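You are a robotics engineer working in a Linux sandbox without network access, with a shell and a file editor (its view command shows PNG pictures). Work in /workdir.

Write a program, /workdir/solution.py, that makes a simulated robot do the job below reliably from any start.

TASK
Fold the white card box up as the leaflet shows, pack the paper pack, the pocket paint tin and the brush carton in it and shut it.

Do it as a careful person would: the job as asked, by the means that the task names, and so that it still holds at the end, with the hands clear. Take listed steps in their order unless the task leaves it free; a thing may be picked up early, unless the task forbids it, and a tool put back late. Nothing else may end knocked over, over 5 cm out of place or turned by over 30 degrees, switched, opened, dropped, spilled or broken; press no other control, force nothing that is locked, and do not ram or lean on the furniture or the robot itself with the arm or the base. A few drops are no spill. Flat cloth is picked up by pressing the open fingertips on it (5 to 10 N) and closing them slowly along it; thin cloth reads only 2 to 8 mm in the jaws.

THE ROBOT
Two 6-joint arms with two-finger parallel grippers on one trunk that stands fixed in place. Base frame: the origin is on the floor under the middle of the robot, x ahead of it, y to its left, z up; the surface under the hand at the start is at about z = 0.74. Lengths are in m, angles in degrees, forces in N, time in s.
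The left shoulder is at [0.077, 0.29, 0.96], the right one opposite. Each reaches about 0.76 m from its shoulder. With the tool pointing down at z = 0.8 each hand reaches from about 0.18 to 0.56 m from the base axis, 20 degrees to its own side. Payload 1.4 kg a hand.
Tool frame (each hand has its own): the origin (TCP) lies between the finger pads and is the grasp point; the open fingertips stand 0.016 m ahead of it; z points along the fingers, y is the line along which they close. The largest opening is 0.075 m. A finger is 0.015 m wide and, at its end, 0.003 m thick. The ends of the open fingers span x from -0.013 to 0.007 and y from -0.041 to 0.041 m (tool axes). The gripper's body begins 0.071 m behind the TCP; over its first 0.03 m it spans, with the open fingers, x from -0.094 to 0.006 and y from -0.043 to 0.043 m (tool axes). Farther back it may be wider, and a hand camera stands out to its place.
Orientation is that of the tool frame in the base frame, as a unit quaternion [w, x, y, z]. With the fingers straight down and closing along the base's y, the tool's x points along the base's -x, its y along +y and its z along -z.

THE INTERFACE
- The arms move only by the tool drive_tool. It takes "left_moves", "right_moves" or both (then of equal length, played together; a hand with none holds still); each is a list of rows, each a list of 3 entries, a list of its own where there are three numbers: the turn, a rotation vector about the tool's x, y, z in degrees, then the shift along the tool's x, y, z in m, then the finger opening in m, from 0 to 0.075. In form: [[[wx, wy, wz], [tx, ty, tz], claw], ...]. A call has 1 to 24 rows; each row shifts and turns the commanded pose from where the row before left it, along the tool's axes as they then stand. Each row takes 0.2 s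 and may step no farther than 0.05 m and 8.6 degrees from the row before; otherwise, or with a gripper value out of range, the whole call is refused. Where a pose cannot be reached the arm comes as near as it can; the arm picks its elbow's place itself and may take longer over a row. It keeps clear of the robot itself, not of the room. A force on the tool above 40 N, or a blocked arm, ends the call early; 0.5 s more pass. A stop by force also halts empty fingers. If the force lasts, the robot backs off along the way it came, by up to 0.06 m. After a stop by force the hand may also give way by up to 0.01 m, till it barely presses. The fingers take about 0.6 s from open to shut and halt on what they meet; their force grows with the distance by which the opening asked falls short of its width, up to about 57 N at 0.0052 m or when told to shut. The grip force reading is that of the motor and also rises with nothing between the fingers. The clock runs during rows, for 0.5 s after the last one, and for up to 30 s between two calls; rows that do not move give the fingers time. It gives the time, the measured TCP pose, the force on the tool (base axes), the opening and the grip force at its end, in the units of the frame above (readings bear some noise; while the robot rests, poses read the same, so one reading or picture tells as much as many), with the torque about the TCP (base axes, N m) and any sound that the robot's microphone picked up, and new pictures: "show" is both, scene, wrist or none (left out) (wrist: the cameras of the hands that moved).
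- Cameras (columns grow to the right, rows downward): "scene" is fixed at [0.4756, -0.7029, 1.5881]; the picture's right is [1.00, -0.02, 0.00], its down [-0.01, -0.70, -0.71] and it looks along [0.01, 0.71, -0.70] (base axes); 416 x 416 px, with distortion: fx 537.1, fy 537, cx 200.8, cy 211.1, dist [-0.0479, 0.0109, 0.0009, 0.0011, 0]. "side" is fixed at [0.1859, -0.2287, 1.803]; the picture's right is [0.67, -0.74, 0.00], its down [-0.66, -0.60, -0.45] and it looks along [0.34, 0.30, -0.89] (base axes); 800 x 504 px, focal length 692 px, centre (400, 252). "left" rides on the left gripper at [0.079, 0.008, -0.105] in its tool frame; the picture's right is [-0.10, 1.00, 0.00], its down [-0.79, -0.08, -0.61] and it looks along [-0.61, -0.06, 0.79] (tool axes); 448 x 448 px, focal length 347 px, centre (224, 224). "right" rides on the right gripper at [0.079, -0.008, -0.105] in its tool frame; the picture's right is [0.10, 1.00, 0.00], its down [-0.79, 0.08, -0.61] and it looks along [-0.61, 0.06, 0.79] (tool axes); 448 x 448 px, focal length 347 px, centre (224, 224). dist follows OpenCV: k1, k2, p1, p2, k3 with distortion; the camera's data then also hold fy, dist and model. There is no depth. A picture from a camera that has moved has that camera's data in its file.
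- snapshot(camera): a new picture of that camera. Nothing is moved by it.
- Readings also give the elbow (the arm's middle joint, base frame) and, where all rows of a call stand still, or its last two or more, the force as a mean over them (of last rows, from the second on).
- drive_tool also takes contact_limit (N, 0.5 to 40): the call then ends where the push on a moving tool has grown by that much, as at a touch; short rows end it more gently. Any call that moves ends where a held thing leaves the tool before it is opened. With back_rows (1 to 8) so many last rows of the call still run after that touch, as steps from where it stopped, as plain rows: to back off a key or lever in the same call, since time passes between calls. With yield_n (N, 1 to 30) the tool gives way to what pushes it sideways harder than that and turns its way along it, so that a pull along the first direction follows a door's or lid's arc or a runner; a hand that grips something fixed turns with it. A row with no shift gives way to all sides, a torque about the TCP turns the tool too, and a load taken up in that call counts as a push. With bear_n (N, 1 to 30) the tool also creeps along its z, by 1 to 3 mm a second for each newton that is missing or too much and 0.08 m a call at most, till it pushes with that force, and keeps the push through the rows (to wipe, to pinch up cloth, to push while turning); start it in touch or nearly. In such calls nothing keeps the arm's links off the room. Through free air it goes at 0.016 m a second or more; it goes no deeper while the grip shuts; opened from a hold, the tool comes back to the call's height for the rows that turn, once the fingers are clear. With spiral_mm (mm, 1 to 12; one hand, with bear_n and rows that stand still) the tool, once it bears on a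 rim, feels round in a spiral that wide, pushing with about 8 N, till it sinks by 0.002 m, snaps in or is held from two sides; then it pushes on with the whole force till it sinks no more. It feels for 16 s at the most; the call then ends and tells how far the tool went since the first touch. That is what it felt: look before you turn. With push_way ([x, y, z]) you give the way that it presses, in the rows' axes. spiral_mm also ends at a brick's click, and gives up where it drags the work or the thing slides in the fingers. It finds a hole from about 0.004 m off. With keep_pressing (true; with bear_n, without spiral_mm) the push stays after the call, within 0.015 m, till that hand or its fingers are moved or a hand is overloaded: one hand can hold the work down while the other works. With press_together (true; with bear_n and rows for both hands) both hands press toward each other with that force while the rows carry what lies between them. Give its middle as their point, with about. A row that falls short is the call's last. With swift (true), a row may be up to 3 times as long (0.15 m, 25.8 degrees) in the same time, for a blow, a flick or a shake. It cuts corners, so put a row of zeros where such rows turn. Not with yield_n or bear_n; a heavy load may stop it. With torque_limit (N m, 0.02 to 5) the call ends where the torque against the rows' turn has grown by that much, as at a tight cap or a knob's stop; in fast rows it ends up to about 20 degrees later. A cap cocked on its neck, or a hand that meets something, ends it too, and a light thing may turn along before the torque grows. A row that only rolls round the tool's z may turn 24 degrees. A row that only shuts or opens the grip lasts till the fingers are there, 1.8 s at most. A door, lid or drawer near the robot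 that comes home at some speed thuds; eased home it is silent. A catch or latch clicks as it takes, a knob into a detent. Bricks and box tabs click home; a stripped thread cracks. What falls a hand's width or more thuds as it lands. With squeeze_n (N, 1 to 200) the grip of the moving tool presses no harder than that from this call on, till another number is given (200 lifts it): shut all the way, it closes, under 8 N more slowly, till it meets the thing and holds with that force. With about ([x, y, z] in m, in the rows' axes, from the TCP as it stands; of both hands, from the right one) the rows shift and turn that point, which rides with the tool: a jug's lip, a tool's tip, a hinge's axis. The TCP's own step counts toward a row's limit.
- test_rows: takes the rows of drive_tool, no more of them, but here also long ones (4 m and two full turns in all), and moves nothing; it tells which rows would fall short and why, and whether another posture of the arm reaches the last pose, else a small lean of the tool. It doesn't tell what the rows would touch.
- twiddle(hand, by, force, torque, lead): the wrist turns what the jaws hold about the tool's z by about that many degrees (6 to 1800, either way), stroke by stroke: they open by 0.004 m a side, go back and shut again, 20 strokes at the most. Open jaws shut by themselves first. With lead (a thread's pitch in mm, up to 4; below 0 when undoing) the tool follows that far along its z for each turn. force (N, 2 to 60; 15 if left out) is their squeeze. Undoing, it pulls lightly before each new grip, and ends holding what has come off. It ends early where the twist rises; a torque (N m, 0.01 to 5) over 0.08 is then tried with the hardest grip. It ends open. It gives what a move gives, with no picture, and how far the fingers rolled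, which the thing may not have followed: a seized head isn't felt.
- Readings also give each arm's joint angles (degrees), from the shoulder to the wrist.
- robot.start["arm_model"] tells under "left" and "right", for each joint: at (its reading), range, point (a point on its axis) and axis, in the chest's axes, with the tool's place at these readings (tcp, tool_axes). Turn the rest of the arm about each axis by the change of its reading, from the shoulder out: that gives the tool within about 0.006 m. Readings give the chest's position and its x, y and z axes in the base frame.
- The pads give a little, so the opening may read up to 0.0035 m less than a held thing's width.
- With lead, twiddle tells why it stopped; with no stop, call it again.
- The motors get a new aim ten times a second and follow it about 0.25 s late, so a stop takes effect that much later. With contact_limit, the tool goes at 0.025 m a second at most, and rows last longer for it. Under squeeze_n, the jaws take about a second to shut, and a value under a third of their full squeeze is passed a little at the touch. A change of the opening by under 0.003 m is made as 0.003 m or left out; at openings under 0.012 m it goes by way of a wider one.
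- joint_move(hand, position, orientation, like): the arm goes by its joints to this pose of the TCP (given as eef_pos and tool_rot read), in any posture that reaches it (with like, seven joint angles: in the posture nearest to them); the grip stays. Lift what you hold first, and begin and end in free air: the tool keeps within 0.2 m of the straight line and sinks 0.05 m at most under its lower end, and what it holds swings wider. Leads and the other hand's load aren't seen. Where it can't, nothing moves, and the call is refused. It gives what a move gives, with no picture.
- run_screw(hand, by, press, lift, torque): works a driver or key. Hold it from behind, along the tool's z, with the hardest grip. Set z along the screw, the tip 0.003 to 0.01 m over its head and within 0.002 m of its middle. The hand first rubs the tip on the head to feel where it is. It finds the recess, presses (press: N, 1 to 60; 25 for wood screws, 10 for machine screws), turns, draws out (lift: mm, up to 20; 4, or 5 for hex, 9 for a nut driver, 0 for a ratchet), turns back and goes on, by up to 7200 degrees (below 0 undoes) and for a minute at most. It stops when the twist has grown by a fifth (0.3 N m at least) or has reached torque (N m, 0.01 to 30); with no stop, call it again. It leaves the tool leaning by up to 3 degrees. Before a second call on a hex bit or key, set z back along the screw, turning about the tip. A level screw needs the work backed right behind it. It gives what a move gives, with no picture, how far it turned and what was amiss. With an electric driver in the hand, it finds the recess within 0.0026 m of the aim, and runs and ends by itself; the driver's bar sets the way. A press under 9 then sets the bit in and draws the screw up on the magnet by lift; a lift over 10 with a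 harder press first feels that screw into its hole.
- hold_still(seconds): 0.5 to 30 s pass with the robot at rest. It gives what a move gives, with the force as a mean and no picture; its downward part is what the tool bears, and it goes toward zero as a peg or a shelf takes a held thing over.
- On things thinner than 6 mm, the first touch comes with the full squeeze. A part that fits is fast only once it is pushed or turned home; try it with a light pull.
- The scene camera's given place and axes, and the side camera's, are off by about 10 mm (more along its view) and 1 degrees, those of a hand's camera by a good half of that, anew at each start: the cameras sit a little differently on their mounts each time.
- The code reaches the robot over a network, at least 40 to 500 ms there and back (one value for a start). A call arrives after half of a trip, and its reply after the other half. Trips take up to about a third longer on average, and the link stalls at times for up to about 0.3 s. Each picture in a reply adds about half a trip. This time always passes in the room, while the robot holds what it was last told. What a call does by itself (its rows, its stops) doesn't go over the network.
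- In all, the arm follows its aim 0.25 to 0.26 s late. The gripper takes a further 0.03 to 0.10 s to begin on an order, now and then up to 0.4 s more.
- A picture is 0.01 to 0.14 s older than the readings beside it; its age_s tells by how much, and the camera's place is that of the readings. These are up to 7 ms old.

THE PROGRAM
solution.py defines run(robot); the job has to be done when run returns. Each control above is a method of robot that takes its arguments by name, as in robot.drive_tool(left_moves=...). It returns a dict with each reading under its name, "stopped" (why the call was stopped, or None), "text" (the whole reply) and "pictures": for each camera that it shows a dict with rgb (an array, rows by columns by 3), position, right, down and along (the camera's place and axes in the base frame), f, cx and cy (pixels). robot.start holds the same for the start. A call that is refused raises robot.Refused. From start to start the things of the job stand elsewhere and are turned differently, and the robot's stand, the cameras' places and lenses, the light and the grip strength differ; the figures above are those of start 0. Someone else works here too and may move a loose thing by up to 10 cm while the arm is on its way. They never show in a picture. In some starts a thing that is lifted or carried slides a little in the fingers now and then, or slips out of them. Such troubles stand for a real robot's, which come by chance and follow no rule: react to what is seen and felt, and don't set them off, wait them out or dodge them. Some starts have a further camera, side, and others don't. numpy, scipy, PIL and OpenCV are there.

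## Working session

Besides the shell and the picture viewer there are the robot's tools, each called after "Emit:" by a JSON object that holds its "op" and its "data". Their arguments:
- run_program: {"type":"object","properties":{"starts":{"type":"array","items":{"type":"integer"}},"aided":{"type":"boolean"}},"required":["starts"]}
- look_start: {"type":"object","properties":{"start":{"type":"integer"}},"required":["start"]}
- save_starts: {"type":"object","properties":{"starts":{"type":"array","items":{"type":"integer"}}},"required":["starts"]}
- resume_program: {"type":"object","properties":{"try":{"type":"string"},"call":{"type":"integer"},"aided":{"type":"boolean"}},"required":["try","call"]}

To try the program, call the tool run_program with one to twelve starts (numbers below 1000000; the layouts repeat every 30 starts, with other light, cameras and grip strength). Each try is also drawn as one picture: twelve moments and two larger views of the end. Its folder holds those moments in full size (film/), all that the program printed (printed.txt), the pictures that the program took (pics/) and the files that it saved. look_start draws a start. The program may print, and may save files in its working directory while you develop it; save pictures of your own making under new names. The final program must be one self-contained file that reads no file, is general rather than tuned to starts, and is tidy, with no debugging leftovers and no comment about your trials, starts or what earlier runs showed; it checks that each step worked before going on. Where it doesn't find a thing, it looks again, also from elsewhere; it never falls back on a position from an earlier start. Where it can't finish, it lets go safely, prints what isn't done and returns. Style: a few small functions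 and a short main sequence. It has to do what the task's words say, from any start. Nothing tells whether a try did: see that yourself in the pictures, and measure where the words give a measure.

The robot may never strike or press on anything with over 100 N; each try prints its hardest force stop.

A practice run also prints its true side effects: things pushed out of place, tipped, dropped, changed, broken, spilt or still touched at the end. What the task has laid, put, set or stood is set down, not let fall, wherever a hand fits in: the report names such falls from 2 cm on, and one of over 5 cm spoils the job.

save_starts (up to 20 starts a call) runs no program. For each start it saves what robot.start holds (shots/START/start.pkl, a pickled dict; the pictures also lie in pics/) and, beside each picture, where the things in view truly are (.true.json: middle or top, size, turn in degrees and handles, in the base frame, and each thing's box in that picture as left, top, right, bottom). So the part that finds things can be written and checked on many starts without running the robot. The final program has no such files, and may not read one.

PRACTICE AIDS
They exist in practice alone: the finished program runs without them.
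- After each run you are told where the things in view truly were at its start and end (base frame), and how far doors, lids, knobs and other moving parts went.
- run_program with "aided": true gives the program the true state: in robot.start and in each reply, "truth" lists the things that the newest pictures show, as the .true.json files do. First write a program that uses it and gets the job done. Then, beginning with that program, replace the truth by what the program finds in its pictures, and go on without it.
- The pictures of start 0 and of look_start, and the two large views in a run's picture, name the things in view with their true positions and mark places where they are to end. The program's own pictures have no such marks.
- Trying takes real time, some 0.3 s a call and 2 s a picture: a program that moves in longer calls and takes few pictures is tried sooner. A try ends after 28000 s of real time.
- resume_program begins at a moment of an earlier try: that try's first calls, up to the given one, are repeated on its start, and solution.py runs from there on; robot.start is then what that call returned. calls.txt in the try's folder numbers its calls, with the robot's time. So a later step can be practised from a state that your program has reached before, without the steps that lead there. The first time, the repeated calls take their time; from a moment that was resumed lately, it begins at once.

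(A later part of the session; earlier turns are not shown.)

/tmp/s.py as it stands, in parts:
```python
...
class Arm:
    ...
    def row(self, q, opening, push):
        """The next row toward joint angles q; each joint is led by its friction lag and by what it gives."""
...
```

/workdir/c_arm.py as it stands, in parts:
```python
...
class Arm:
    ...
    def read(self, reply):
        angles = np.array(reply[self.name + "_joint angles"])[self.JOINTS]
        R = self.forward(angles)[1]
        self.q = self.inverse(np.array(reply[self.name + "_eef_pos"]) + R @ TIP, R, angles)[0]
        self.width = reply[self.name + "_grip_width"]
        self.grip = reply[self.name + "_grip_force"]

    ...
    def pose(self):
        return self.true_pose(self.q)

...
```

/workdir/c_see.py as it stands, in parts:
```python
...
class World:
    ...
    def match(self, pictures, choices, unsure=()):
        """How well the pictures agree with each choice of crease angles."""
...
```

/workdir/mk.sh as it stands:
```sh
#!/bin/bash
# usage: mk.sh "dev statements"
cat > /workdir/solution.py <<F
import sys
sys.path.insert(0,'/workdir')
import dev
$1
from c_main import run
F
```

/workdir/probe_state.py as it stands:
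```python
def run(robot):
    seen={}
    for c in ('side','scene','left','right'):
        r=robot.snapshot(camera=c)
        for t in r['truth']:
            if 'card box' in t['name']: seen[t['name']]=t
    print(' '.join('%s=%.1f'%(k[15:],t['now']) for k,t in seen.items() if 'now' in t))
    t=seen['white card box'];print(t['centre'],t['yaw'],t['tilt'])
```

```bash
cd /workdir && grep -n "cannot hold the box down" -B 32 -A 12 c_job.py c_fold.py | cut -c1-170; grep -n "def fold_ear" -A 45 c_fold.py; tail -45 runs/150_start350/calls.txt | cut -c1-120
```

```text
c_job.py-90-                                                   (0.02, 0.1, -70, 15, -30), (-0.1, 0.1, 0, 20, 0)):
c_job.py-91-            tip = arm.points[0] * [1, 1, 0] + yaw(ahead) @ [reach + farther, 0, TABLE + height]
c_job.py-92-            self.travel(arm, tip, tool(ahead + roll, max(lean, 220 * (reach + farther - 0.41)), ahead + aside), OPEN)
c_job.py-93-            pictures.append(self.picture(arm.name))
c_job.py-94-            if not self.world.observe(pictures[-1]):
c_job.py-95-                self.world.relocate([self.picture(name) for name in self.fixed], ())
c_job.py-96-                self.world.observe(pictures[-1])
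c_job.py-97-            dev.check(self, pictures[-1:], (), [1])
c_job.py-98-        self.world.observe_fingertips(pictures)
c_job.py-99-        self.calibrated.append(arm.name)
c_job.py-100-
c_job.py-101-    def survey(self, arm, names=()):
c_job.py-102-        """Find the box again after it was handled, and the angle that some creases have kept."""
c_job.py-103-        world = self.world
c_job.py-104-        names = sorted({*names, *world.doubtful()}, key=NAMES.index)
c_job.py-105-        pictures = [self.picture(name) for name in (arm.name, self.fixed[0])] if arm else self.overview()
c_job.py-106-        shares = world.relocate(pictures, names)
c_job.py-107-        if names:
c_job.py-108-            for k, name in enumerate(names):
c_job.py-109-                world.scan(pictures, name, names[k + 1:])
c_job.py-110-            shares = np.maximum(shares, [world.observe(picture) for picture in pictures])
c_job.py-111-        dev.check(self, pictures, names, shares)
c_job.py-112-        if not any(shares):
c_job.py-113-            raise Failed("the box is not to be seen")
c_job.py-114-
c_job.py-115-    def pin(self, arm, point, R, push, way):
c_job.py-116-        """Hold the card down with the shut fingertips, which come in from the side."""
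c_job.py-117-        self.travel(arm, point + 0.05 * UP - way, R, 0.0)
c_job.py-118-        self.move(arm, point + 0.012 * UP, step=0.02)
c_job.py-119-        self.follow({arm: [(point - 0.003 * UP, R), (point, R, None, wrench(push))]}, step=0.008)
c_job.py-120-        miss = arm.pose[0] - point
c_job.py-121-        if miss[2] > 0.008 or np.linalg.norm(miss) > 0.025:
c_job.py:122:            raise Failed(f"the {arm.name} hand cannot hold the box down")
c_job.py-123-
c_job.py-124-    def unpin(self, arm, way):
c_job.py-125-        tip = arm.goal[0]
c_job.py-126-        self.retreat(arm, [(None, None, None, FREE), (tip + 0.015 * UP,), (tip + 0.07 * UP - way,)])
299:def fold_ear(bot, name, wanted):
300-    """Fold an ear in while the right hand holds the card down; on the far side the fingers do not fit behind it."""
301-    left, right = bot.arms
302-    far = "right" in name
303-    for again in range(3):
304-        foot, way = ear_line(bot.box, name, bot.box[name])
305-        bot.travel(left, foot + 0.042 * way + 0.075 * UP, tool(azimuth(-way if far else way)), 0.06, 0.075)
306-        axes, most = bot.box.axes, wanted + 69 + 4 * again
307-        x, y = (-30 if far else 40, -105) if "back" in name else (-42 if far else 58, -164)
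308-        bot.pin(right, bot.box.at(x, y, 2.8), axes @ tool(0, 45, 62), -21 * UP, 0.055 * axes[:, 1])
309-        bot.survey(left)
310-        if bot.box[name] < 60 or not far:
311-            turn_ear(bot, left, name, 130 if far else most)
312-        if bot.box[name] > 60 and far:
313-            squeeze_ear(bot, left, name, most)
314-        bot.unpin(right, 0.065 * axes[:, 1])
315-        bot.park(right)
316-        bot.survey(left, (name,))
317-        if bot.box[name] > wanted - 4 - 2 * again:
318-            return
319-    raise Failed(f"the {name} does not stay folded")
320-
321-
322-def fold_inner(bot):
323-    """Crease the inner wall, and set the box in place by it."""
324-    arm = bot.left
325-    for _ in range(3):
326-        crease, radius = take_panel(bot, arm, "inner")
327-        carry(bot, arm, bot.place)
328-        crease = Crease(bot.box, "inner", *crease.hold)
329-        bend(bot, arm, crease, radius, farthest(arm, crease, radius))
330-        let_go(bot, arm)
331-        if find_crease(bot, arm, "inner").angle > 58:
332-            return
333-    raise Failed("the inner wall does not stay creased")
144 290.8 s drive_tool
145 293.4 s drive_tool
146 295.6 s drive_tool
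147 297.2 s drive_tool
148 299.1 s drive_tool
149 304.7 s drive_tool
150 305.9 s drive_tool
151 307.5 s drive_tool
152 309.1 s drive_tool
153 311.8 s drive_tool
154 312.1 s snapshot
155 312.6 s snapshot
156 315.3 s drive_tool
157 318.1 s drive_tool
158 323.5 s drive_tool
159 325.1 s drive_tool
160 327.2 s drive_tool
161 329.2 s drive_tool
162 331.0 s drive_tool
163 332.5 s drive_tool
164 335.1 s drive_tool
165 337.3 s drive_tool
166 338.9 s drive_tool
167 340.7 s drive_tool
168 346.4 s drive_tool
169 347.6 s drive_tool
170 349.2 s drive_tool
171 350.9 s drive_tool
172 353.6 s drive_tool
173 353.9 s snapshot
174 354.4 s snapshot
175 357.2 s drive_tool
176 360.0 s drive_tool
177 365.4 s drive_tool
178 367.0 s drive_tool
179 369.0 s drive_tool
180 371.0 s drive_tool
181 372.9 s drive_tool
182 374.3 s drive_tool
183 376.9 s drive_tool
184 379.1 s drive_tool
185 380.7 s drive_tool
186 382.6 s drive_tool
187 388.2 s drive_tool
188 389.5 s drive_tool
```

View /workdir/runs/150_start350/film.png

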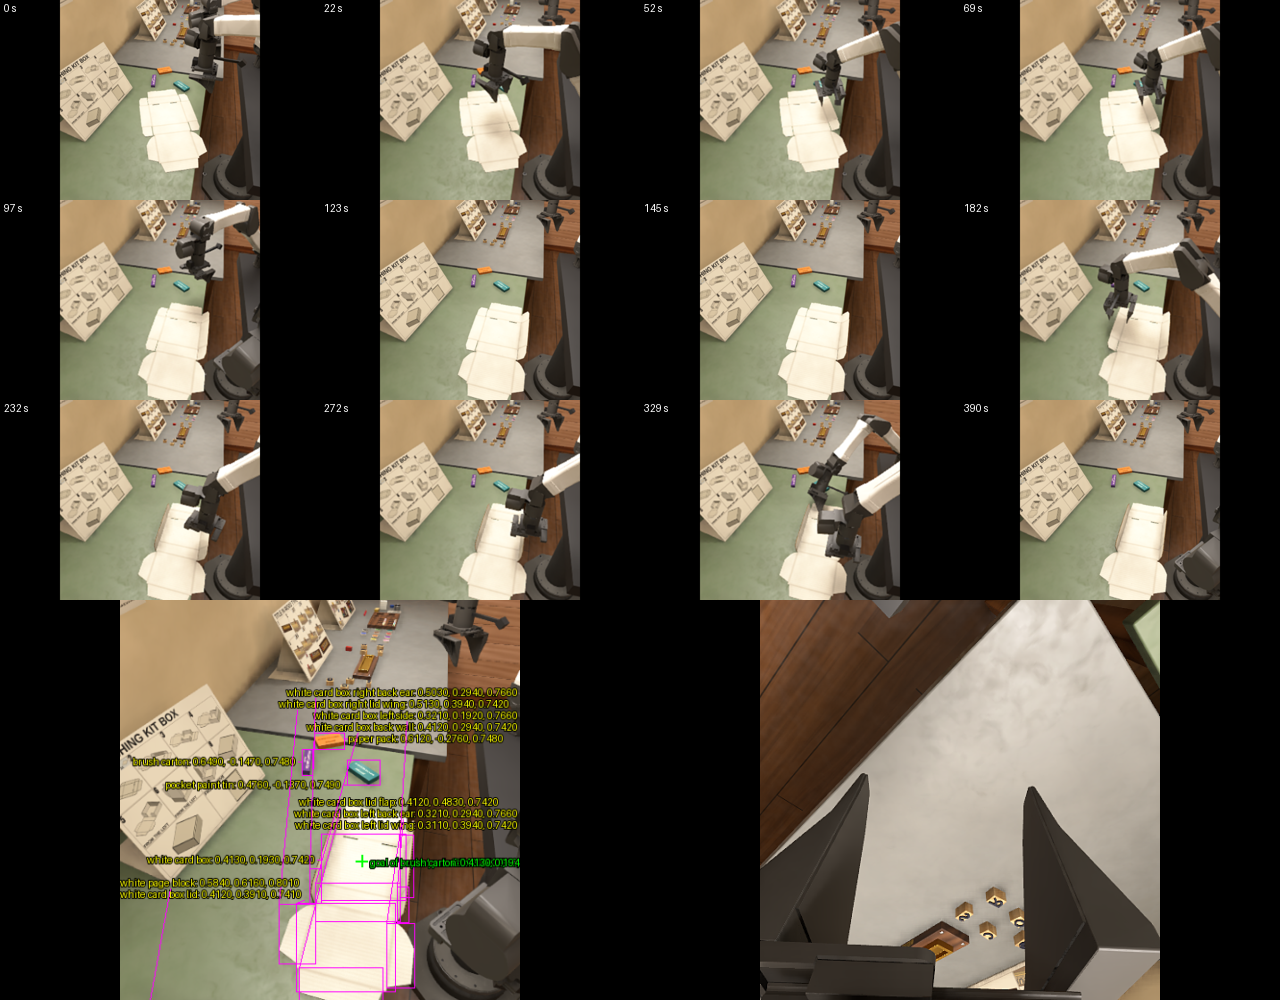

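```bash
cd /workdir && sed -i 's/^        miss = arm.pose\[0\] - point$/        miss = arm.pose[0] - point\n        dev.say("pin miss", arm.name, np.round(1000 * miss, 1))/' c_job.py && cat c_job.py && ./mk.sh "dev.UNTIL='right back'"
```

```text
from c_see import *

# ---------------------------------------------------------------- moving about and looking

PARK = {"left": (0.20, 0.47, 0.97), "right": (0.20, -0.47, 0.97)}
LOOKOUTS = {"left": [((0.42, 0.17), 10), ((0.46, 0.06), 20)],
            "right": [((0.42, -0.14), 15), ((0.31, -0.2), 0), ((0.58, -0.14), 35), ((0.48, -0.32), 20)]}


def azimuth(vector):
    return np.degrees(np.arctan2(vector[1], vector[0]))


class Job(Robot):
    """The robot together with what it knows of the box and the things to pack."""

    def __init__(self, link):
        super().__init__(link)
        self.world = World(self)
        self.fixed = ["side", "scene"] if "side" in link.start["pictures"] else ["scene"]
        self.place, self.gap, self.calibrated = None, None, []
        self.items = [Item("paper pack", (88, 55, 16), (8, 42, 0.33), (-22, 35, 0)),
                      Item("paint tin", (95, 45, 18), (150, 205, 0.2), (-22, -27, 0)),
                      Item("brush carton", (110, 24, 17), (245, 325, 0.15), (52, 4, -90))]

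    @property
    def box(self):
        return self.world.box

    def picture(self, name):
        picture = Picture(name, self.link.snapshot(camera=name)["pictures"][name], self)
        picture.calibrate(self.world.state[World.PARTS[name]])
        return picture

    def rise(self, arm, height):
        tip, R = arm.goal
        if tip[2] < TABLE + height - 0.003:
            self.move(arm, np.r_[tip[:2], TABLE + height], R)

    def travel(self, arm, tip, R, opening=None, height=0.1):
        """Go to a pose by way of free air."""
        self.rise(arm, height)
        above = np.r_[tip[:2], max(tip[2], TABLE + height)]
        q = arm.posture(above, R, exact=False)
        if q is None or not self.swing(arm, q, opening):
            raise Failed(f"the {arm.name} hand cannot get there")
        if tip[2] < above[2] - 0.001:
            self.move(arm, tip, R)

    def park(self, arm, height=0.08):
        tip = np.array(PARK[arm.name])
        if np.linalg.norm(arm.goal[0] - tip) > 0.04:
            self.travel(arm, tip, tool(azimuth(tip - arm.points[0])), OPEN, height)

    def stand_clear(self):
        """Let go of everything and take both hands away."""
        for arm in self.arms:
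            for move in (lambda: self.follow({arm: [(None, None, min(arm.width + 0.012, OPEN), FREE)] * 4}, squeeze_n=200),
                         lambda: self.rise(arm, 0.04), lambda: self.rise(arm, 0.1), lambda: self.park(arm, 0)):
                with contextlib.suppress(Failed, self.link.Refused):
                    move()

    def overview(self):
        """Pictures from the fixed cameras, for which the parked left arm turns out of their way."""
        self.stand_clear()
        arm, parked = self.left, self.left.aim
        if np.linalg.norm(arm.goal[0] - PARK["left"]) < 0.04:
            self.swing(arm, np.r_[100 * arm.axes[0, 2], parked[1:]])
        pictures = [self.picture(name) for name in self.fixed]
        self.swing(arm, parked)
        return pictures

    def lookouts(self, names):
        """Pictures from the hands' cameras, each from another place high over the table."""
        for name in names:
            arm, other = self.arms if name == "left" else self.arms[::-1]
            for point, lean in LOOKOUTS[name]:
                ahead = azimuth(point - arm.points[0][:2])
                self.park(other)
                self.travel(arm, np.r_[point, TABLE + 0.17], tool(ahead, lean, ahead), OPEN, 0.08)
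                yield self.picture(name)

    def calibrate(self, arm, target):
        """Learn the arm's errors from several views of the blank."""
        if arm.name in self.calibrated:
            return
        ahead, reach = azimuth(target - arm.points[0]), np.clip(np.linalg.norm((target - arm.points[0])[:2]), 0.36, 0.54)
        pictures = []
        for farther, height, roll, lean, aside in ((-0.06, 0.17, 0, 5, 0), (0.0, 0.13, 70, 15, 30),
                                                   (0.02, 0.1, -70, 15, -30), (-0.1, 0.1, 0, 20, 0)):
            tip = arm.points[0] * [1, 1, 0] + yaw(ahead) @ [reach + farther, 0, TABLE + height]
            self.travel(arm, tip, tool(ahead + roll, max(lean, 220 * (reach + farther - 0.41)), ahead + aside), OPEN)
            pictures.append(self.picture(arm.name))
            if not self.world.observe(pictures[-1]):
                self.world.relocate([self.picture(name) for name in self.fixed], ())
                self.world.observe(pictures[-1])
            dev.check(self, pictures[-1:], (), [1])
        self.world.observe_fingertips(pictures)
        self.calibrated.append(arm.name)

    def survey(self, arm, names=()):
        """Find the box again after it was handled, and the angle that some creases have kept."""
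        world = self.world
        names = sorted({*names, *world.doubtful()}, key=NAMES.index)
        pictures = [self.picture(name) for name in (arm.name, self.fixed[0])] if arm else self.overview()
        shares = world.relocate(pictures, names)
        if names:
            for k, name in enumerate(names):
                world.scan(pictures, name, names[k + 1:])
            shares = np.maximum(shares, [world.observe(picture) for picture in pictures])
        dev.check(self, pictures, names, shares)
        if not any(shares):
            raise Failed("the box is not to be seen")

    def pin(self, arm, point, R, push, way):
        """Hold the card down with the shut fingertips, which come in from the side."""
        self.travel(arm, point + 0.05 * UP - way, R, 0.0)
        self.move(arm, point + 0.012 * UP, step=0.02)
        self.follow({arm: [(point - 0.003 * UP, R), (point, R, None, wrench(push))]}, step=0.008)
        miss = arm.pose[0] - point
        dev.say("pin miss", arm.name, np.round(1000 * miss, 1))
        if miss[2] > 0.008 or np.linalg.norm(miss) > 0.025:
            raise Failed(f"the {arm.name} hand cannot hold the box down")

    def unpin(self, arm, way):
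        tip = arm.goal[0]
        self.retreat(arm, [(None, None, None, FREE), (tip + 0.015 * UP,), (tip + 0.07 * UP - way,)])
```

Emit:
{"op": "run_program", "data": {"starts": [350], "aided": true}}

```text
start 350: the program ran to its end; ended at 397 s after 188 calls; force stops 0; side effects: none; picture: runs/151_start350/film.png
truly, at the start (base frame, m): white card box middle [0.508, 0.093, 0.741], turned 24.0 degrees; paper pack middle [0.612, -0.276, 0.748], turned -148.0 degrees; white card box inside top [0.508, 0.094, 0.743], turned 24.0 degrees; pocket paint tin middle [0.476, -0.137, 0.749], turned 144.0 degrees; brush carton middle [0.649, -0.147, 0.748], turned 102.0 degrees; white card box left back ear middle [0.366, 0.14, 0.741], turned to 0.0 degrees (shut 90.0, open 0.0); white card box left side middle [0.406, 0.048, 0.741], turned to 0.0 degrees (shut 90.0, open 0.0); white card box left lid wing middle [0.335, 0.236, 0.741], turned to 0.0 degrees (shut 90.0, open 0.0); white card box back wall middle [0.467, 0.186, 0.741], turned to -0.0 degrees (shut 90.0, open 0.0); white card box left front ear middle [0.448, -0.046, 0.741], turned to -0.0 degrees (shut 90.0, open 0.0); white card box lid middle [0.429, 0.274, 0.741], turned to -0.0 degrees (shut 90.0, open 0.0); white card box front wall middle [0.549, -0.001, 0.741], turned to -0.0 degrees (shut 90.0, open 0.0); white card box wall top middle [0.561, -0.027, 0.741], turned to -0.0 degrees (shut 90.0, open 0.0); white card box lid flap middle [0.391, 0.358, 0.741], turned to 0.0 degrees (shut 90.0, open 0.0); white card box inner wall middle [0.572, -0.052, 0.741], turned to -0.0 degrees (shut 90.0, open 0.0); white card box right back ear middle [0.57, 0.23, 0.741],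 turned to 0.0 degrees (shut 90.0, open 0.0)
truly, at the end (base frame, m): white card box middle [0.41, 0.194, 0.742], turned 2.0 degrees; paper pack middle [0.612, -0.276, 0.748], turned -148.0 degrees; white card box inside top [0.41, 0.195, 0.743], turned 2.0 degrees; pocket paint tin middle [0.476, -0.137, 0.749], turned 144.0 degrees; brush carton middle [0.649, -0.147, 0.748], turned 102.0 degrees; white card box right back ear middle [0.474, 0.266, 0.773], turned to 95.5 degrees (shut 90.0, open 0.0); white card box right side middle [0.503, 0.197, 0.766], turned to 74.6 degrees (shut 90.0, open 0.0); white card box back wall middle [0.407, 0.295, 0.742], turned to -0.1 degrees (shut 90.0, open 0.0); white card box right lid wing middle [0.505, 0.398, 0.742], turned to 0.7 degrees (shut 90.0, open 0.0); white card box left back ear middle [0.343, 0.264, 0.772], turned to 91.7 degrees (shut 90.0, open 0.0); white card box right front ear middle [0.506, 0.094, 0.766], turned to 0.2 degrees (shut 90.0, open 0.0); white card box lid middle [0.404, 0.392, 0.741], turned to 0.1 degrees (shut 90.0, open 0.0); white card box left side middle [0.318, 0.191, 0.766], turned to 77.9 degrees (shut 90.0, open 0.0); white card box front wall middle [0.413, 0.092, 0.742], turned to 0.0 degrees (shut 90.0, open 0.0); white card box wall top middle [0.414, 0.064, 0.742], turned to 0.2 degrees (shut 90.0, open 0.0); white card box left lid wing middle [0.303, 0.392, 0.742], turned to 0.0 degrees (shut 90.0, open 0.0)
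truly, parts that move: white card box left back ear turns from 90 (shut) to 0 (open) degrees: 0 at the start, -2.9 to 160.4 on the way, 91.7 at the end; white card box left side turns from 90 (shut) to 0 (open) degrees: 0 at the start, 0 to 135.9 on the way, 77.9 at the end; white card box left lid wing turns from 90 (shut) to 0 (open) degrees: 0 at the start, 0 to 0 on the way, 0 at the end; white card box back wall turns from 90 (shut) to 0 (open) degrees: -0 at the start, -0.4 to 1.2 on the way, -0.1 at the end; white card box left front ear turns from 90 (shut) to 0 (open) degrees: -0 at the start, -2.9 to -0 on the way, -1.1 at the end; white card box lid turns from 90 (shut) to 0 (open) degrees: -0 at the start, -0.1 to 0.1 on the way, 0.1 at the end; white card box front wall turns from 90 (shut) to 0 (open) degrees: -0 at the start, -0 to 0.2 on the way, 0 at the end; white card box wall top turns from 90 (shut) to 0 (open) degrees: -0 at the start, -0 to 0.2 on the way, 0.2 at the end
```

```bash
cd /workdir && head -90 runs/151_start350/log.txt | cut -c1-150; grep -n "\.pin(" c_*.py; grep -n "def observe_fingertips" -A 42 c_see.py; grep -n "def touch\|def observe_touch\|def feel" c_*.py
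```

```text
== find the blank t=0 real=0 saved at 0
10 see at 505 93 24  | 3 0 0 t0
12 see at 503 92 24  | 5 1 0 t0
14 see at 502 93 24  | 6 0 0 t0
16 see at 502 94 24  | 6 -1 0 t0
   edge 0.3280000000000002 -0.2799999999999998 [410. 197.  -1.]
== make room for folding t=36 real=20 saved at 16
19 see L -0/0 at 501 94 23  | 7 -1 1 t0
  prise 64/68 gf10 z-1 lean 32 g58/45 gf5 [44.8] guess 18
28 see L 18/18 at 500 93 23  | 7 -1 1 t0
  prise 66/67 gf12 z-1 lean 29 g57/42 gf4 [64.3] guess 32
37 see L 30/29 at 498 93 23  | 7 -2 1 t0
40 pinched 21 gf10 l(-84,27,31)F(-1,1,0)g3 L=87 | 10 -5 -0 t1
41 carried l(-117,196,30)F(-0,-0,-2)g3  | -90 100 -23 t1
44 see L 49/50 at 413 196 0  | 8 -2 1 t0
47 see at 412 197 0  | 9 -3 1 t0
49 see at 409 193 -0  | 12 1 1 t0
51 see at 409 193 0  | 12 1 1 t0
53 see at 408 193 -0  | 13 1 1 t0
== fold the right side t=147 real=97 saved at 72
75 see R 1/1 at 409 195 0  | 12 -1 1 t0
  prise 69/68 gf13 z-0 lean 29 g63/50 gf7 [46.7] guess 17
84 see R 19/19 at 408 195 0  | 12 -1 1 t0
  prise 69/67 gf9 z-0 lean 28 g51/44 gf7 [62.2] guess 27
93 see R 30/31 at 397 195 0  | 12 -1 1 t0
96 pinched 21 gf11 l(85,32,29)F(1,-1,1)g3 L=49 R=87 | 10 2 -0 t1
98 bent 130 l(63,34,21)F(1,-1,0)g3 R=128 | 5 3 -0 t0
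103 see R 71/71 at 397 194 -1  | 11 -1 1 t0
107 crushed 28 gf4 l(40,34,4)F(1,0,-27)g33 RB=-12 R=140 RF=-12 | 11 -1 1 t0
113 see R 80/80 at 396 194 -1  | 12 -1 1 t0
== fold the left side t=226 real=163 saved at 113
117 see L 49/48 at 396 192 -0  | 12 1 0 t0
120 pinched 30 gf52 l(-86,30,22)F(-1,0,3)g2 L=87 RB=0 R=80 RF=0 | 12 1 0 t3
121 carried l(-87,34,21)F(-1,1,4)g2  | 11 4 -1 t2
124 see L 50/50 at 408 195 -1  | 12 1 0 t0
127 see L 50/50 at 408 195 -1  | 12 1 0 t0
130 pinched 30 gf6 l(-86,30,21)F(-1,0,3)g3  | 13 0 0 t3
132 bent 130 l(-69,31,12)F(-0,0,1)g3 L=126 | 22 -1 0 t0
137 see L 70/70 at 405 195 -1  | 12 1 0 t0
141 crushed 31 gf2 l(-51,32,11)F(-0,1,-24)g32 LB=-3 L=136 LF=-3 | 11 1 0 t0
147 see L 77/78 at 406 195 -1  | 13 1 0 t0
== fold the left back ear t=291 real=219 saved at 147
   pin miss right [-15.7  -5.2 -12.5]
154 see at 405 193 -1  | 12 1 0 t0
156 ear l(-87,116,27)F(0,-1,-6)g2 L=90 | 12 1 0 t0
159 turned l(-72,33,27)F(0,0,2)g2 r(25,-109,-10)F(1,1,-20)g0 LB=160 | 12 1 0 t0
166 see LB 91/92 at 404 193 -1  | 13 1 0 t0
== fold the right back ear t=339 real=258 saved at 166
   pin miss right [-19.1  -1.7  -9.8]
173 see at 404 193 -1  | 13 1 0 t0
175 ear l(86,117,26)F(-0,1,-3)g2 LB=92 L=78 R=90 | 13 0 0 t0
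177 turned l(54,47,28)F(0,0,0)g2 r(-49,-107,-7)F(1,-1,-20)g0 RB=129 | 12 0 0 t0
182 squeezed l(79,45,20)F(0,-1,-0)g14 r(-51,-109,-8)F(1,-0,-20)g0 RB=165 R=83 | 6 0 3 t0
188 see RB 92/96 at 397 193 1 [0. 1.] | 13 1 1 t0
== stop t=396 real=309 saved at 188
The box is folded, packed and shut.
c_fold.py:308:        bot.pin(right, bot.box.at(x, y, 2.8), axes @ tool(0, 45, 62), -21 * UP, 0.055 * axes[:, 1])
c_roll.py:58:    bot.pin(left, bot.box.at(20, 25, 2.8), axes @ tool(0, 25, -70), axes @ [0, -2, -22], axes @ [0.004, -0.012, 0])
c_roll_120.py:58:    bot.pin(left, bot.box.at(20, 25, 2.8), axes @ tool(0, 25, -70), axes @ [0, -2, -22], axes @ [0.004, -0.012, 0])
280:    def observe_fingertips(self, pictures):
281-        """Tie a hand's camera to its fingertips."""
282-        picture, seen = pictures[0], fingertips(pictures)
283-        last = self.PARTS[picture.name].stop
284-
285-        def pixels(error):
286-            picture.axes, picture.position = picture.mount(error)
287-            return picture.project(APEX).ravel()
288-
289-        error = self.state[last - 6:last]
290-        H = np.zeros((4, len(self.state)))
291-        H[:, last - 6:last] = np.array([(pixels(error + 0.01 * e) - pixels(error)) / 0.01 for e in np.eye(6)]).T
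292-        gain = self.cover @ H.T @ np.linalg.inv(H @ self.cover @ H.T + 0.5 * np.eye(4))
293-        self.cover = self.cover - gain @ H @ self.cover
294-        self.publish(self.state + gain @ (seen.ravel() - pixels(error)))
295-
296-    def find_blank(self, pictures):
297-        """Look for the flat blank all over the table."""
298-        cell, half = 0.004, 82
299-        grid = np.stack(np.meshgrid(np.arange(-0.1, 1.0, cell), np.arange(-0.55, 0.8, cell), [TABLE + CARD],
300-                                    indexing="ij"), axis=-1)[:, :, 0]
301-        slopes = []
302-        for picture in pictures:
303-            picture.calibrate(self.state[self.PARTS[picture.name]])
304-            view = cv2.remap(picture.white, picture.project(grid).astype(np.float32), None, cv2.INTER_LINEAR)
305-            view = cv2.GaussianBlur(view, (0, 0), 1.3)
306-            slope = np.dstack([cv2.Sobel(view, -1, 0, 1), cv2.Sobel(view, -1, 1, 0)]) / 8
307-            slope /= np.maximum(np.linalg.norm(slope, axis=2, keepdims=True), 0.06)
308-            slopes.append(slope * picture.sees(grid.reshape(-1, 3)).reshape(grid.shape[:2])[..., None])
309-        outer = BLANK.panel_at(BLANK.points + 0.006 * BLANK.normals) < 0
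310-        best = (-np.inf,)
311-        for angle in range(-180, 180, 3):
312-            cells = np.rint(BLANK.points[outer] @ yaw(angle)[:2].T / cell).astype(int) + half
313-            pattern = np.zeros((2 * half + 1, 2 * half + 1, 2), np.float32)
314-            np.add.at(pattern, tuple(cells.T), -BLANK.normals[outer] @ yaw(angle)[:2].T)
315-            scores = [cv2.matchTemplate(slope, pattern, cv2.TM_CCORR) for slope in slopes]
316-            score = sum(0.2 * s + 0.8 * cv2.dilate(s, np.ones((7, 7))) for s in scores)
317-            i, j = np.unravel_index(score.argmax(), score.shape)
318-            best = max(best, (score[i, j], *1000 * grid[i + half, j + half, :2], angle))
319-        self.reset(self.PLACE, best[1:], [20, 20, 3])
320-        return sum(self.observe(picture) for picture in pictures) > 0
321-
322-
```

```bash
cd /workdir && grep -n "^class World" -A 62 c_see.py | cut -d- -f2- | cut -c1-150
```

```text
144:class World:
    """Kalman filter over the errors of arms and cameras, the place of the box and its crease angles."""

    PARTS = {"left": slice(0, 21), "right": slice(21, 42), "scene": slice(42, 48), "side": slice(48, 54)}
    PLACE, ANGLES = slice(54, 57), slice(57, 57 + len(NAMES))

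    def __init__(self, robot):
        self.robot = robot
        fixed = [0.8, 0.8, 0.8, 8, 8, 15]
        spread = np.r_[Arm.SPREAD, Arm.SPREAD, fixed, fixed, 30, 30, 5, np.full(len(NAMES), 0.01)]
        self.state, self.cover = np.zeros(len(spread)), np.diag(spread ** 2)
        self.publish(self.state)

    def publish(self, state):
        self.state = state
        self.box = Box(state[self.PLACE], state[self.ANGLES])
        for arm in self.robot.arms:
            arm.error = state[self.PARTS[arm.name]]

    def reset(self, indices, values, spread):
        """Forget what is known about some numbers of the state."""
        indices, state = np.arange(len(self.state))[indices], self.state.copy()
        self.cover[indices, :] = self.cover[:, indices] = 0
        self.cover[indices, indices], state[indices] = np.square(spread), values
        self.publish(state)

    def loosen(self, distance, degrees):
        """The box may have slid, and its folds may have shifted."""
        spread = np.zeros(len(self.state))
        spread[self.PLACE], spread[self.ANGLES] = (distance, distance, degrees), 1.5 * (self.box.angles > 8)
        self.cover = self.cover + np.diag(spread ** 2)

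    def expect(self, name, angle, spread=4.0):
        self.reset([self.ANGLES.start + NAMES.index(name)], angle, spread)

    def linearise(self, picture, state, unsure=()):
        """Visible edge points of the box in a picture, and how their pixels change with the state."""
        box, part = Box(state[self.PLACE], state[self.ANGLES]), self.PARTS[picture.name]
        spins, shifts = picture.calibrate(state[part])
        points, along, owners, free = box.edges(picture, unsure)
        motion = np.zeros((len(points), len(state), 3))
        motion[:, part] = -shifts - cross(spins[None], (points - picture.position)[:, None])
        motion[:, self.ANGLES] = np.radians(cross(box.hinges[None], points[:, None] - box.pivots))
        motion[:, self.ANGLES] *= BLANK.carries.T[owners][..., None]
        motion[:, self.PLACE] = np.eye(3) / 1000
        motion[:, self.PLACE.stop - 1] = motion[:, self.ANGLES.start]
        depth = np.linalg.norm(points - picture.position, axis=1)
        noise = np.hypot(1.8, 0.0012 * picture.focal[0] / depth) * np.where(free, 1.0, 1.5)
        return (*picture.normals(points, along), free, noise, picture.slopes(points) @ motion.transpose(0, 2, 1))

    def search(self, picture, unsure):
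        """The state that fits best on a coarse grid over the three least certain directions."""
        pixels, normals, free, _, J = (part[::2] for part in self.linearise(picture, self.state, unsure))
        root = np.linalg.cholesky(self.cover)
        _, sizes, ways = np.linalg.svd(J.reshape(-1, len(root)) @ root / np.sqrt(len(pixels)), full_matrices=False)
        if sizes[0] < 2:
            return self.state
        pitch = max(2.0, np.prod(sizes[:3]) ** (1 / 3) / 3.5)
        grid = np.stack(np.meshgrid(*[np.arange(-int(3 * size / pitch), int(3 * size / pitch) + 1) * pitch / size
                                      for size in sizes[:3]]), axis=-1).reshape(-1, 3)
        grid = grid[np.sum(grid ** 2, axis=1) < 10]
        moves = root @ ways[:3].T
        match = -np.sum(lookup(picture.gradient(0.7 * pitch), pixels + np.einsum("nik,gk->gni", J @ moves, grid))
```

```bash
cd /workdir && python3 - <<'E'
import glob,re,numpy as np
R=[]
for f in sorted(glob.glob('/workdir/runs/1[2345]*_start*/log.txt')):
    stage=None;row={}
    for l in open(f,errors='ignore'):
        if l.startswith('=='): stage=l[3:].split(' t=')[0]
        m=re.match(r'\d+ turned .* r\((-?\d+),(-?\d+),(-?\d+)\)',l)
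        if m and stage not in row: row[stage]=np.array(list(map(int,m.groups())))
    T={'fold the left back ear':(40,-105,3),'fold the right back ear':(-30,-105,3),'fold the right front ear':(-42,-164,3),'fold the left front ear':(58,-164,3)}
    if 'fold the left back ear' in row: R.append((f.split('/')[-2],[row[k]-T[k] for k in T if k in row]))
R.sort(key=lambda r:-max(np.linalg.norm(x) for x in r[1]))
print(len(R))
for n,r in R[:12]: print(n,*r)
A=np.array([r[0] for _,r in R]);print(A.mean(0),A.std(0),np.percentile(A,[0,5,50,95,100],axis=0))
E
cat c_roll.py
```

```text
67
151_start350 [-15  -4 -13] [-19  -2 -10]
136_start290 [-14  -6 -14] [-17  -3 -11] [-16  -2 -11] [-13  -8 -14]
140_start309 [ -8  -8 -12] [ -9  -8 -10] [-8 -6 -9] [ -6  -7 -11]
140_start305 [-10  -6  -9] [-10  -7  -7] [-8 -7 -7] [-7 -5 -9]
140_start307 [-8 -7 -9] [-8 -8 -9] [-7 -6 -7] [ -7  -8 -10]
131_start271 [-9 -6 -8] [-9 -8 -8] [-9 -7 -7] [-5 -5 -8]
131_start277 [ -8  -6 -10] [-7 -8 -8] [-8 -6 -7] [-7 -5 -9]
142_start335 [-10  -5  -8] [-11  -6  -6] [-9 -4 -6] [-7 -4 -8]
131_start275 [-7 -5 -9] [-9 -6 -8] [-9 -5 -7] [-5 -4 -9]
142_start331 [-8 -6 -9] [-8 -6 -7] [-7 -4 -6] [-5 -5 -8]
131_start279 [-7 -7 -9] [-8 -6 -8] [-7 -5 -8] [ -6  -5 -10]
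138_start301 [-8 -6 -8] [-9 -7 -7] [-8 -5 -7] [-7 -5 -8]
[-5.79104478 -6.52238806 -4.34328358] [2.62330152 1.13766203 3.42315312] [[-15.  -10.  -14. ]
 [ -9.7  -8.   -9.7]
 [ -5.   -6.   -4. ]
 [ -2.   -5.    0. ]
 [ -2.   -4.    1. ]]
from c_fold import *

# ---------------------------------------------------------------- the rolled front wall


def front_pose(box, x, y, z, lean, opening, *push):
    """The jaws across the front wall, with the outer fingertip at (y, z) and a push (y, z)."""
    R = about(box.axes[:, 0], lean) @ box.axes @ tool(0, 26, 0)
    return box.at(x, *([y, z] + opening / 2 * sideways(lean))), R, opening / 1000, wrench(box.axes @ [0, *push])


def raising(box):
    """The outer finger gets under the front wall and swings it up."""
    start, keys = max(box["front"], 0), []
    for angle in np.linspace(start, 83, 10):
        along, normal = sideways(180 - angle), sideways(90 - angle)
        y, z = [-70.5, -5.6] + np.interp(angle, [15, 42, 83], [56, 49, 44]) * along - 1.4 * normal
        bending = min((angle - start) / 3.8, np.interp(angle, [35, 60, 70, 83], [4, 5.5, 5.5, 4.3]))
        force = bending * normal - 2 * along * (angle < 50)
        keys.append([np.interp(angle, [35, 83], [-8, -35]), min(y, -81), z, 46, 75, *force])
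    x, y, z = keys[0][:3]
    return [front_pose(box, *key) for key in [[x, y - 26, z + 12, 46, 75, 0, 0], [x, y - 22, z - 2, 46, 75, 0, 0]] + keys]


def rolling(box):
    """The outer fingertip keeps the front wall upright, and the inner one takes the inner wall over and down."""
    keys = [[-82, 40, 46, 60, 3, 0], [-82, 41, 40, 43, 2, -3], [-83, 38, 30, 42, 0, -6], [-86, 33, 20, 41, -2, -9],
            [-85, 28, 12, 35, -2, -9], [-83, 23, 6, 27, -1, -7], [-81, 19, 3, 17, 1, -4]]
    return [front_pose(box, -35, *key) for key in keys]


def lift_front(bot):
    """Draw the front wall up by the inner wall, so that it stays clear of the table."""
    arm = bot.right

    def pose(front, opening, above=0, lift=0):
        y, z = [-76.5, 1.4] + 55 * sideways(180 - front) + [0, 27 + above]
        return front_pose(bot.box, -8, y - opening / 2, z, 0, opening, 0, lift)

    bot.travel(arm, *front_pose(bot.box, -8, -178, 85, 0, 75, 0, 0)[:3], 0.085)
    bot.survey(arm)
    bot.follow({arm: [front_pose(bot.box, -8, -178, z, 0, 75, 0, 0) for z in (85, 28)]}, step=0.015)
    bot.follow({arm: [pose(0, 30)] * 2 + [pose(0, 0)] * 3})
    dev.status(bot, 'pinched', [arm])
    if arm.width < 0.001:
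        raise Failed("the inner wall was missed")
    bot.follow({arm: [pose(15, 0, 0, 3), pose(30, 0, 0, 5), pose(45, 0, 0, 6)] + [()] * 5}, step=0.008)
    dev.status(bot, 'lifted', [arm])
    bot.follow({arm: [pose(32, 0), pose(22, 0)] + [pose(22, 40)] * 3}, step=0.008)
    bot.world.expect("front", 21, 4)
    dev.status(bot, 'lowered', [arm])


def roll_front(bot):
    """Swing the front wall up over the ears and take the inner wall down inside, ending with the jaws on both."""
    left, right = bot.arms
    axes, bot.clicks = bot.box.axes, 0
    bot.pin(left, bot.box.at(20, 25, 2.8), axes @ tool(0, 25, -70), axes @ [0, -2, -22], axes @ [0.004, -0.012, 0])
    if bot.box["front"] < 17:
        lift_front(bot)
    else:
        bot.travel(right, *raising(bot.box)[0][:3], 0.125)
    path = raising(bot.box)
    bot.guide(right, path[:2], (2, 4))
    dev.status(bot, 'behind', [right])
    bot.world.expect("front", 40, 15)
    bot.follow({right: path[2:]}, step=0.007, swing=2)
    dev.status(bot, 'raised', [right, left])
    path = rolling(bot.box)
    if bot.guide(right, path[:1], (5, 6), 0.005, 5) > 0.009:
        raise Failed("the front wall does not come up")
    bot.guide(right, path[1:], (3, 10))
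    bot.follow({right: [front_pose(bot.box, -35, -74, 18, 2, 0, 0, -3)] * 3}, step=0.01)
    dev.status(bot, 'clamped', [right, left])
    if not 0.005 < right.width < 0.02 or right.pose[0][2] > TABLE + 0.045:
        raise Failed("the inner wall did not roll in")
    bot.world.expect("top", 40, 8)
    bot.world.expect("inner", 75, 12)


def seat_front(bot):
    """Press the rolled wall down with the fingers' slanted edge, while the other hand keeps its tabs over their slots."""
    (left, right), box = bot.arms, bot.box
    R = box.axes @ tool(90, 42, -95)
    bot.follow({left: [(None, None, None, FREE), (box.at(20, 25, 20),), (box.at(35, 35, 95),), (box.at(56, 0, 105), R)]}, step=0.02)
    for beyond in (12, 17, 7):
        y = box.local(right.pose[0])[1] - beyond
        bot.move(left, box.at(56, y, 85), step=0.02)
        bot.move(right, None, None, 0.013, FREE)
        bot.follow({left: [(box.at(56, y, 70),), (box.at(56, y, 53), R, None, wrench(-8 * UP))]}, step=0.006)
        bot.move(left, push=wrench(-28 * UP), swing=2)
        dev.status(bot, 'pressed', bot.arms)
        for opening in (0.0, 0.013, 0.0, 0.018):
            if bot.clicks < 2:
                bot.follow({right: [(None, None, opening)] * 4})
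                dev.status(bot, 'wiggle gf%.0f' % right.grip, [left, right]); dev.roll_state(bot)
        bot.retreat(left, [(None, None, None, FREE), (box.at(56, y, 85),)])
        if bot.clicks >= 2:
            break
    else:
        raise Failed("the front wall's tabs did not click home")
    for name in ("left side", "right side", "left front ear", "right front ear", "front", "top", "inner"):
        bot.world.expect(name, {"top": 84, "inner": 95}.get(name, 89.5), 1)
    bot.stand_clear()
```

```bash
cd /workdir && grep -n "^class Arm" -A 95 c_arm.py | cut -d- -f2- | cut -c1-150
```

```text
74:class Arm:
    """Kinematics of one arm, with the errors of its joint readings and its friction."""

    JOINTS = [0, 1, 3, 4, 5, 6]
    LAG = np.array([0.33, 0.45, 0.8, 0.55, 0.65, 0.58])       # deg by which a moving joint trails
    DRAG = 0.085                                              # more of that at the shoulder, per N m
    STIFFNESS = np.array([80, 80, 80, 10, 10, 10.0])          # N m per rad
    # joint zeros and their drift with posture (deg), sag (deg per N m), camera turn (deg) and shift (mm)
    SPREAD = np.array([1.2, 1.5, 1.5, 2.0, 2.0, 1.5, 0.12, 0.12, 0.15, 0.25, 0.25, 0.25,
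                       0.12, 0.2, 0.5, 0.6, 0.6, 0.6, 4.5, 4.5, 4.5])

    def __init__(self, start, name):
        model, chest = start["arm_model"][name], np.array(start["chest position"])
        self.name = name
        self.zero = np.array(model["at"])[self.JOINTS]
        self.low, self.high = np.array(model["range"])[self.JOINTS].T
        self.low[2] = 22.0                   # a stretched elbow moves in jerks
        self.points = np.array(model["point"])[self.JOINTS] + chest
        self.axes = np.array([unit(model["axis"][j]) for j in self.JOINTS])
        self.home = squared(np.array(model["tool_axes"]).T)
        self.home_tip = np.array(model["tcp"]) + chest + self.home @ TIP
        self.error = np.zeros(len(self.SPREAD))
        self.q = self.zero.copy()
        self.read(start)
        self.command, self.adrift = self.forward(self.q)[:2], False
        self.aim = self.q.copy()
        self.heading = np.zeros(6)
        self.opening = min(self.width, OPEN)
        self.push = FREE

    def forward(self, q):
        R, t, points, axes = np.eye(3), np.zeros(3), [], []
        for point, axis, angle in zip(self.points, self.axes, np.radians(q - self.zero)):
            points.append(R @ point + t)
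            axes.append(R @ axis)
            step = turn(axis * angle)
            t, R = R @ (point - step @ point) + t, R @ step
        return R @ self.home_tip + t, R @ self.home, np.array(points), np.array(axes)

    def inverse(self, tip, R, q, lever=0.2):
        """Joint angles for a fingertip pose, and by how much they miss it; a turn counts as at this lever."""
        for _ in range(50):
            p, S, points, axes = self.forward(q)
            miss = np.r_[tip - p, lever * rotvec(R @ S.T)]
            if np.abs(miss).max() < 2e-5:
                break
            J = np.r_[cross(axes, p - points).T, lever * axes.T]
            for _ in range(3):
                step = np.degrees(np.linalg.solve(J.T @ J + 2e-5 * np.eye(6), J.T @ miss))
                stuck = ((q <= self.low) & (step < 0)) | ((q >= self.high) & (step > 0))
                if not stuck.any():
                    break
                J = J * ~stuck
            moved = np.clip(q + step * min(1.0, 25 / (np.abs(step).max() + 1e-9)), self.low, self.high)
            if np.abs(moved - q).max() < 1e-3:
                break
            q = moved
        return q, np.linalg.norm(miss)

    def load(self, q):
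        """Gravity torque on the shoulder, elbow and wrist."""
        _, R, points, axes = self.forward(q)
        masses = [(1.2, (points[1] + points[2]) / 2), (0.9, (points[2] + points[3]) / 2),
                  (0.45, points[4]), (1.0, points[5] + 0.05 * R[:, 2])]
        return np.array([sum(axes[j] @ cross(c - points[j], -9.8 * m * UP) for m, c in masses[j - 1:])
                         for j in (1, 2, 3)])

    def bend(self, load, error=None):
        """True minus read joint angles."""
        error = self.error if error is None else error
        return error[:6] + error[6:12] + np.r_[0, error[12:15] * load, 0, 0]

    def true_pose(self, q):
        return self.forward(q + self.bend(self.load(q)))[:2]

    def limbs(self):
        """Balls (x, y, z, radius) that cover the arm."""
        tip, R, points, _ = self.forward(self.q + self.bend(self.load(self.q)))
        hand = [tip + R @ p for p in ([0, 0, -0.13], [0.08, 0, -0.12], [-0.065, 0, -0.1], [0, 0, -0.015])]
        rods = [(points[1], points[2], 0.05), (points[2], points[3], 0.05), (points[3], points[4], 0.055),
                (points[4], hand[0], 0.05), (hand[0], hand[1], 0.035), (hand[0], hand[2], 0.05),
                (hand[2], hand[3], 0.012 + self.width / 2)]
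        return np.array([[*p, radius] for a, b, radius in rods for p in np.linspace(a, b, 6)])

    def solve(self, tip, R, near, lever=0.2):
        q, miss = self.inverse(tip, R, near + self.error[:6], lever)
        return q - self.bend(self.load(q)), miss

    def posture(self, tip, R, exact=True):
        """Joint angles for a fingertip pose, or None if it is out of reach; unless exact, the hand may turn a little less."""
        out = tip - 0.2 * R[:, 2] - self.points[0]
        seed = np.array([np.degrees(np.arctan2(out[1], out[0])) * self.axes[0, 2], 45, 90, 45, 90, 0.0])
        S = self.forward(seed)[1]
        seed[5] = np.clip(np.degrees(rotvec(S.T @ R) @ S.T @ self.forward(seed)[3][5]), -110, 110)
        q, miss = self.solve(tip, R, seed)
        if exact:
```

```bash
cd /workdir && sed -n 130,146p runs/150_start350/calls.txt | tr '\n' ';'; echo; sed -n 146,156p runs/151_start350/calls.txt | tr '\n' ';'; echo; cat probe_state.py; grep -n "def move" -A 8 c_arm.py; grep -n "def retreat" -A 10 c_arm.py; python3 - <<'E'
import re
s=open('/workdir/sol_149.py').read()
s=s.replace("        miss = arm.pose[0] - point\n","        miss = arm.pose[0] - point\n        print('pin miss', arm.name, np.round(1000 * miss, 1))\n        if np.linalg.norm(miss) < 0.025: raise SystemExit\n")
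s=s.replace("def run(robot):","def run(robot):\n    with contextlib.suppress(SystemExit):\n        run_(robot)\n\n\ndef run_(robot):")
open('/workdir/solution.py','w').write(s)
E
```

```text
130 263.2 s drive_tool;131 265.5 s hold_still;132 267.4 s drive_tool;133 270.4 s drive_tool;134 271.6 s drive_tool;135 273.2 s drive_tool;136 273.5 s snapshot;137 274.0 s snapshot;138 276.4 s drive_tool;139 281.9 s drive_tool;140 283.5 s drive_tool;141 285.5 s drive_tool;142 287.5 s drive_tool;143 289.4 s drive_tool;144 290.8 s drive_tool;145 293.4 s drive_tool;146 295.6 s drive_tool;
146 291.6 s snapshot;147 292.1 s snapshot;148 295.3 s drive_tool;149 300.7 s drive_tool;150 302.3 s drive_tool;151 304.4 s drive_tool;152 306.6 s drive_tool;153 306.9 s snapshot;154 307.4 s snapshot;155 309.5 s drive_tool;156 310.9 s drive_tool;
def run(robot):
    seen={}
    for c in ('side','scene','left','right'):
        r=robot.snapshot(camera=c)
        for t in r['truth']:
            if 'card box' in t['name']: seen[t['name']]=t
    print(' '.join('%s=%.1f'%(k[15:],t['now']) for k,t in seen.items() if 'now' in t))
    t=seen['white card box'];print(t['centre'],t['yaw'],t['tilt'])
293:    def move(self, arm, tip=None, R=None, opening=None, push=None, **options):
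294-        return self.follow({arm: [(tip, R, opening, push)]}, **options)
295-
296-    def guide(self, arm, path, spare=(3, 8), near=0.003, tries=3):
297-        """Follow a path, adding some force (across, upright) while the fingertips lag; gives their last miss."""
298-        extra, limit = np.zeros(3), np.array(spare)[[0, 0, 1]]
299-        for tip, R, opening, push in path:
300-            for _ in range(tries):
301-                if not self.move(arm, tip, R, opening, push + wrench(extra), step=0.008, swing=4):
310:    def retreat(self, arm, path):
311-        """Follow a path out of contact, going on with its last pose if the robot stops."""
312-        for _ in range(4):
313-            if self.follow({arm: path}, squeeze_n=200):
314-                return
315-            path = [(arm.goal[0] + 0.015 * UP, None, path[0][2]), path[-1]]
316-        raise Failed(f"the {arm.name} hand does not come free")
317-
318-    def anchor(self, arm):
319-        """Give the arm an absolute aim again if a stop has left its command uncertain."""
320-        if not arm.adrift:
```

Emit:
{"op": "run_program", "data": {"starts": [350]}}

```text
start 350: the program ran to its end; ended at 289 s after 142 calls; force stops 0; side effects: kit box front is still touched; picture: runs/152_start350/film.png
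truly, at the start (base frame, m): white card box middle [0.508, 0.093, 0.741], turned 24.0 degrees; paper pack middle [0.612, -0.276, 0.748], turned -148.0 degrees; white card box inside top [0.508, 0.094, 0.743], turned 24.0 degrees; pocket paint tin middle [0.476, -0.137, 0.749], turned 144.0 degrees; brush carton middle [0.649, -0.147, 0.748], turned 102.0 degrees; white card box left back ear middle [0.366, 0.14, 0.741], turned to 0.0 degrees (shut 90.0, open 0.0); white card box left side middle [0.406, 0.048, 0.741], turned to 0.0 degrees (shut 90.0, open 0.0); white card box left lid wing middle [0.335, 0.236, 0.741], turned to 0.0 degrees (shut 90.0, open 0.0); white card box back wall middle [0.467, 0.186, 0.741], turned to -0.0 degrees (shut 90.0, open 0.0); white card box left front ear middle [0.448, -0.046, 0.741], turned to -0.0 degrees (shut 90.0, open 0.0); white card box lid middle [0.429, 0.274, 0.741], turned to -0.0 degrees (shut 90.0, open 0.0); white card box front wall middle [0.549, -0.001, 0.741], turned to -0.0 degrees (shut 90.0, open 0.0); white card box wall top middle [0.561, -0.027, 0.741], turned to -0.0 degrees (shut 90.0, open 0.0); white card box lid flap middle [0.391, 0.358, 0.741], turned to 0.0 degrees (shut 90.0, open 0.0); white card box inner wall middle [0.572, -0.052, 0.741], turned to -0.0 degrees (shut 90.0, open 0.0); white card box right back ear middle [0.57, 0.23, 0.741], turned to 0.0 degrees (shut 90.0, open 0.0)
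truly, at the end (base frame, m): white card box middle [0.413, 0.194, 0.742], turned 0.0 degrees; paper pack middle [0.612, -0.276, 0.748], turned -148.0 degrees; white card box inside top [0.413, 0.196, 0.743], turned 0.0 degrees; pocket paint tin middle [0.476, -0.137, 0.749], turned 144.0 degrees; brush carton middle [0.649, -0.147, 0.748], turned 102.0 degrees; white card box wall top middle [0.413, 0.064, 0.741], turned to 0.1 degrees (shut 90.0, open 0.0); white card box front wall middle [0.413, 0.093, 0.741], turned to -0.0 degrees (shut 90.0, open 0.0); white card box inner wall middle [0.413, 0.036, 0.742], turned to 0.0 degrees (shut 90.0, open 0.0); white card box right front ear middle [0.504, 0.092, 0.766], turned to 0.2 degrees (shut 90.0, open 0.0); white card box left back ear middle [0.321, 0.295, 0.766], turned to -0.4 degrees (shut 90.0, open 0.0); white card box left lid wing middle [0.311, 0.396, 0.742], turned to 0.0 degrees (shut 90.0, open 0.0); white card box back wall middle [0.412, 0.296, 0.742], turned to -0.0 degrees (shut 90.0, open 0.0); white card box left front ear middle [0.322, 0.092, 0.766], turned to -0.4 degrees (shut 90.0, open 0.0); white card box right side middle [0.503, 0.195, 0.766], turned to 80.4 degrees (shut 90.0, open 0.0); white card box left side middle [0.322, 0.194, 0.766], turned to 79.5 degrees (shut 90.0, open 0.0); white card box lid middle [0.412, 0.393, 0.742], turned to 0.0 degrees (shut 90.0, open 0.0)
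truly, parts that move: white card box left back ear turns from 90 (shut) to 0 (open) degrees: 0 at the start, -6.6 to 0 on the way, -0.4 at the end; white card box left side turns from 90 (shut) to 0 (open) degrees: 0 at the start, 0 to 137.8 on the way, 79.5 at the end; white card box left lid wing turns from 90 (shut) to 0 (open) degrees: 0 at the start, 0 to 0 on the way, 0 at the end; white card box back wall turns from 90 (shut) to 0 (open) degrees: -0 at the start, -0.2 to 1 on the way, -0 at the end; white card box left front ear turns from 90 (shut) to 0 (open) degrees: -0 at the start, -6.6 to -0 on the way, -0.4 at the end; white card box lid turns from 90 (shut) to 0 (open) degrees: -0 at the start, -0.1 to 0.1 on the way, 0 at the end; white card box front wall turns from 90 (shut) to 0 (open) degrees: -0 at the start, -0 to 0.3 on the way, -0 at the end; white card box wall top turns from 90 (shut) to 0 (open) degrees: -0 at the start, -0 to 0.1 on the way, 0.1 at the end
pin miss right [-14.6  -4.4 -12.3]
```

```bash
cd /workdir && cat > solution.py <<'E'
def run(robot):
    s=robot.start
    open('probe.txt','w').write(s['text'][:1500])
    for c in ('right','side'): robot.snapshot(camera=c)
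E
```

```text
(no output)
```

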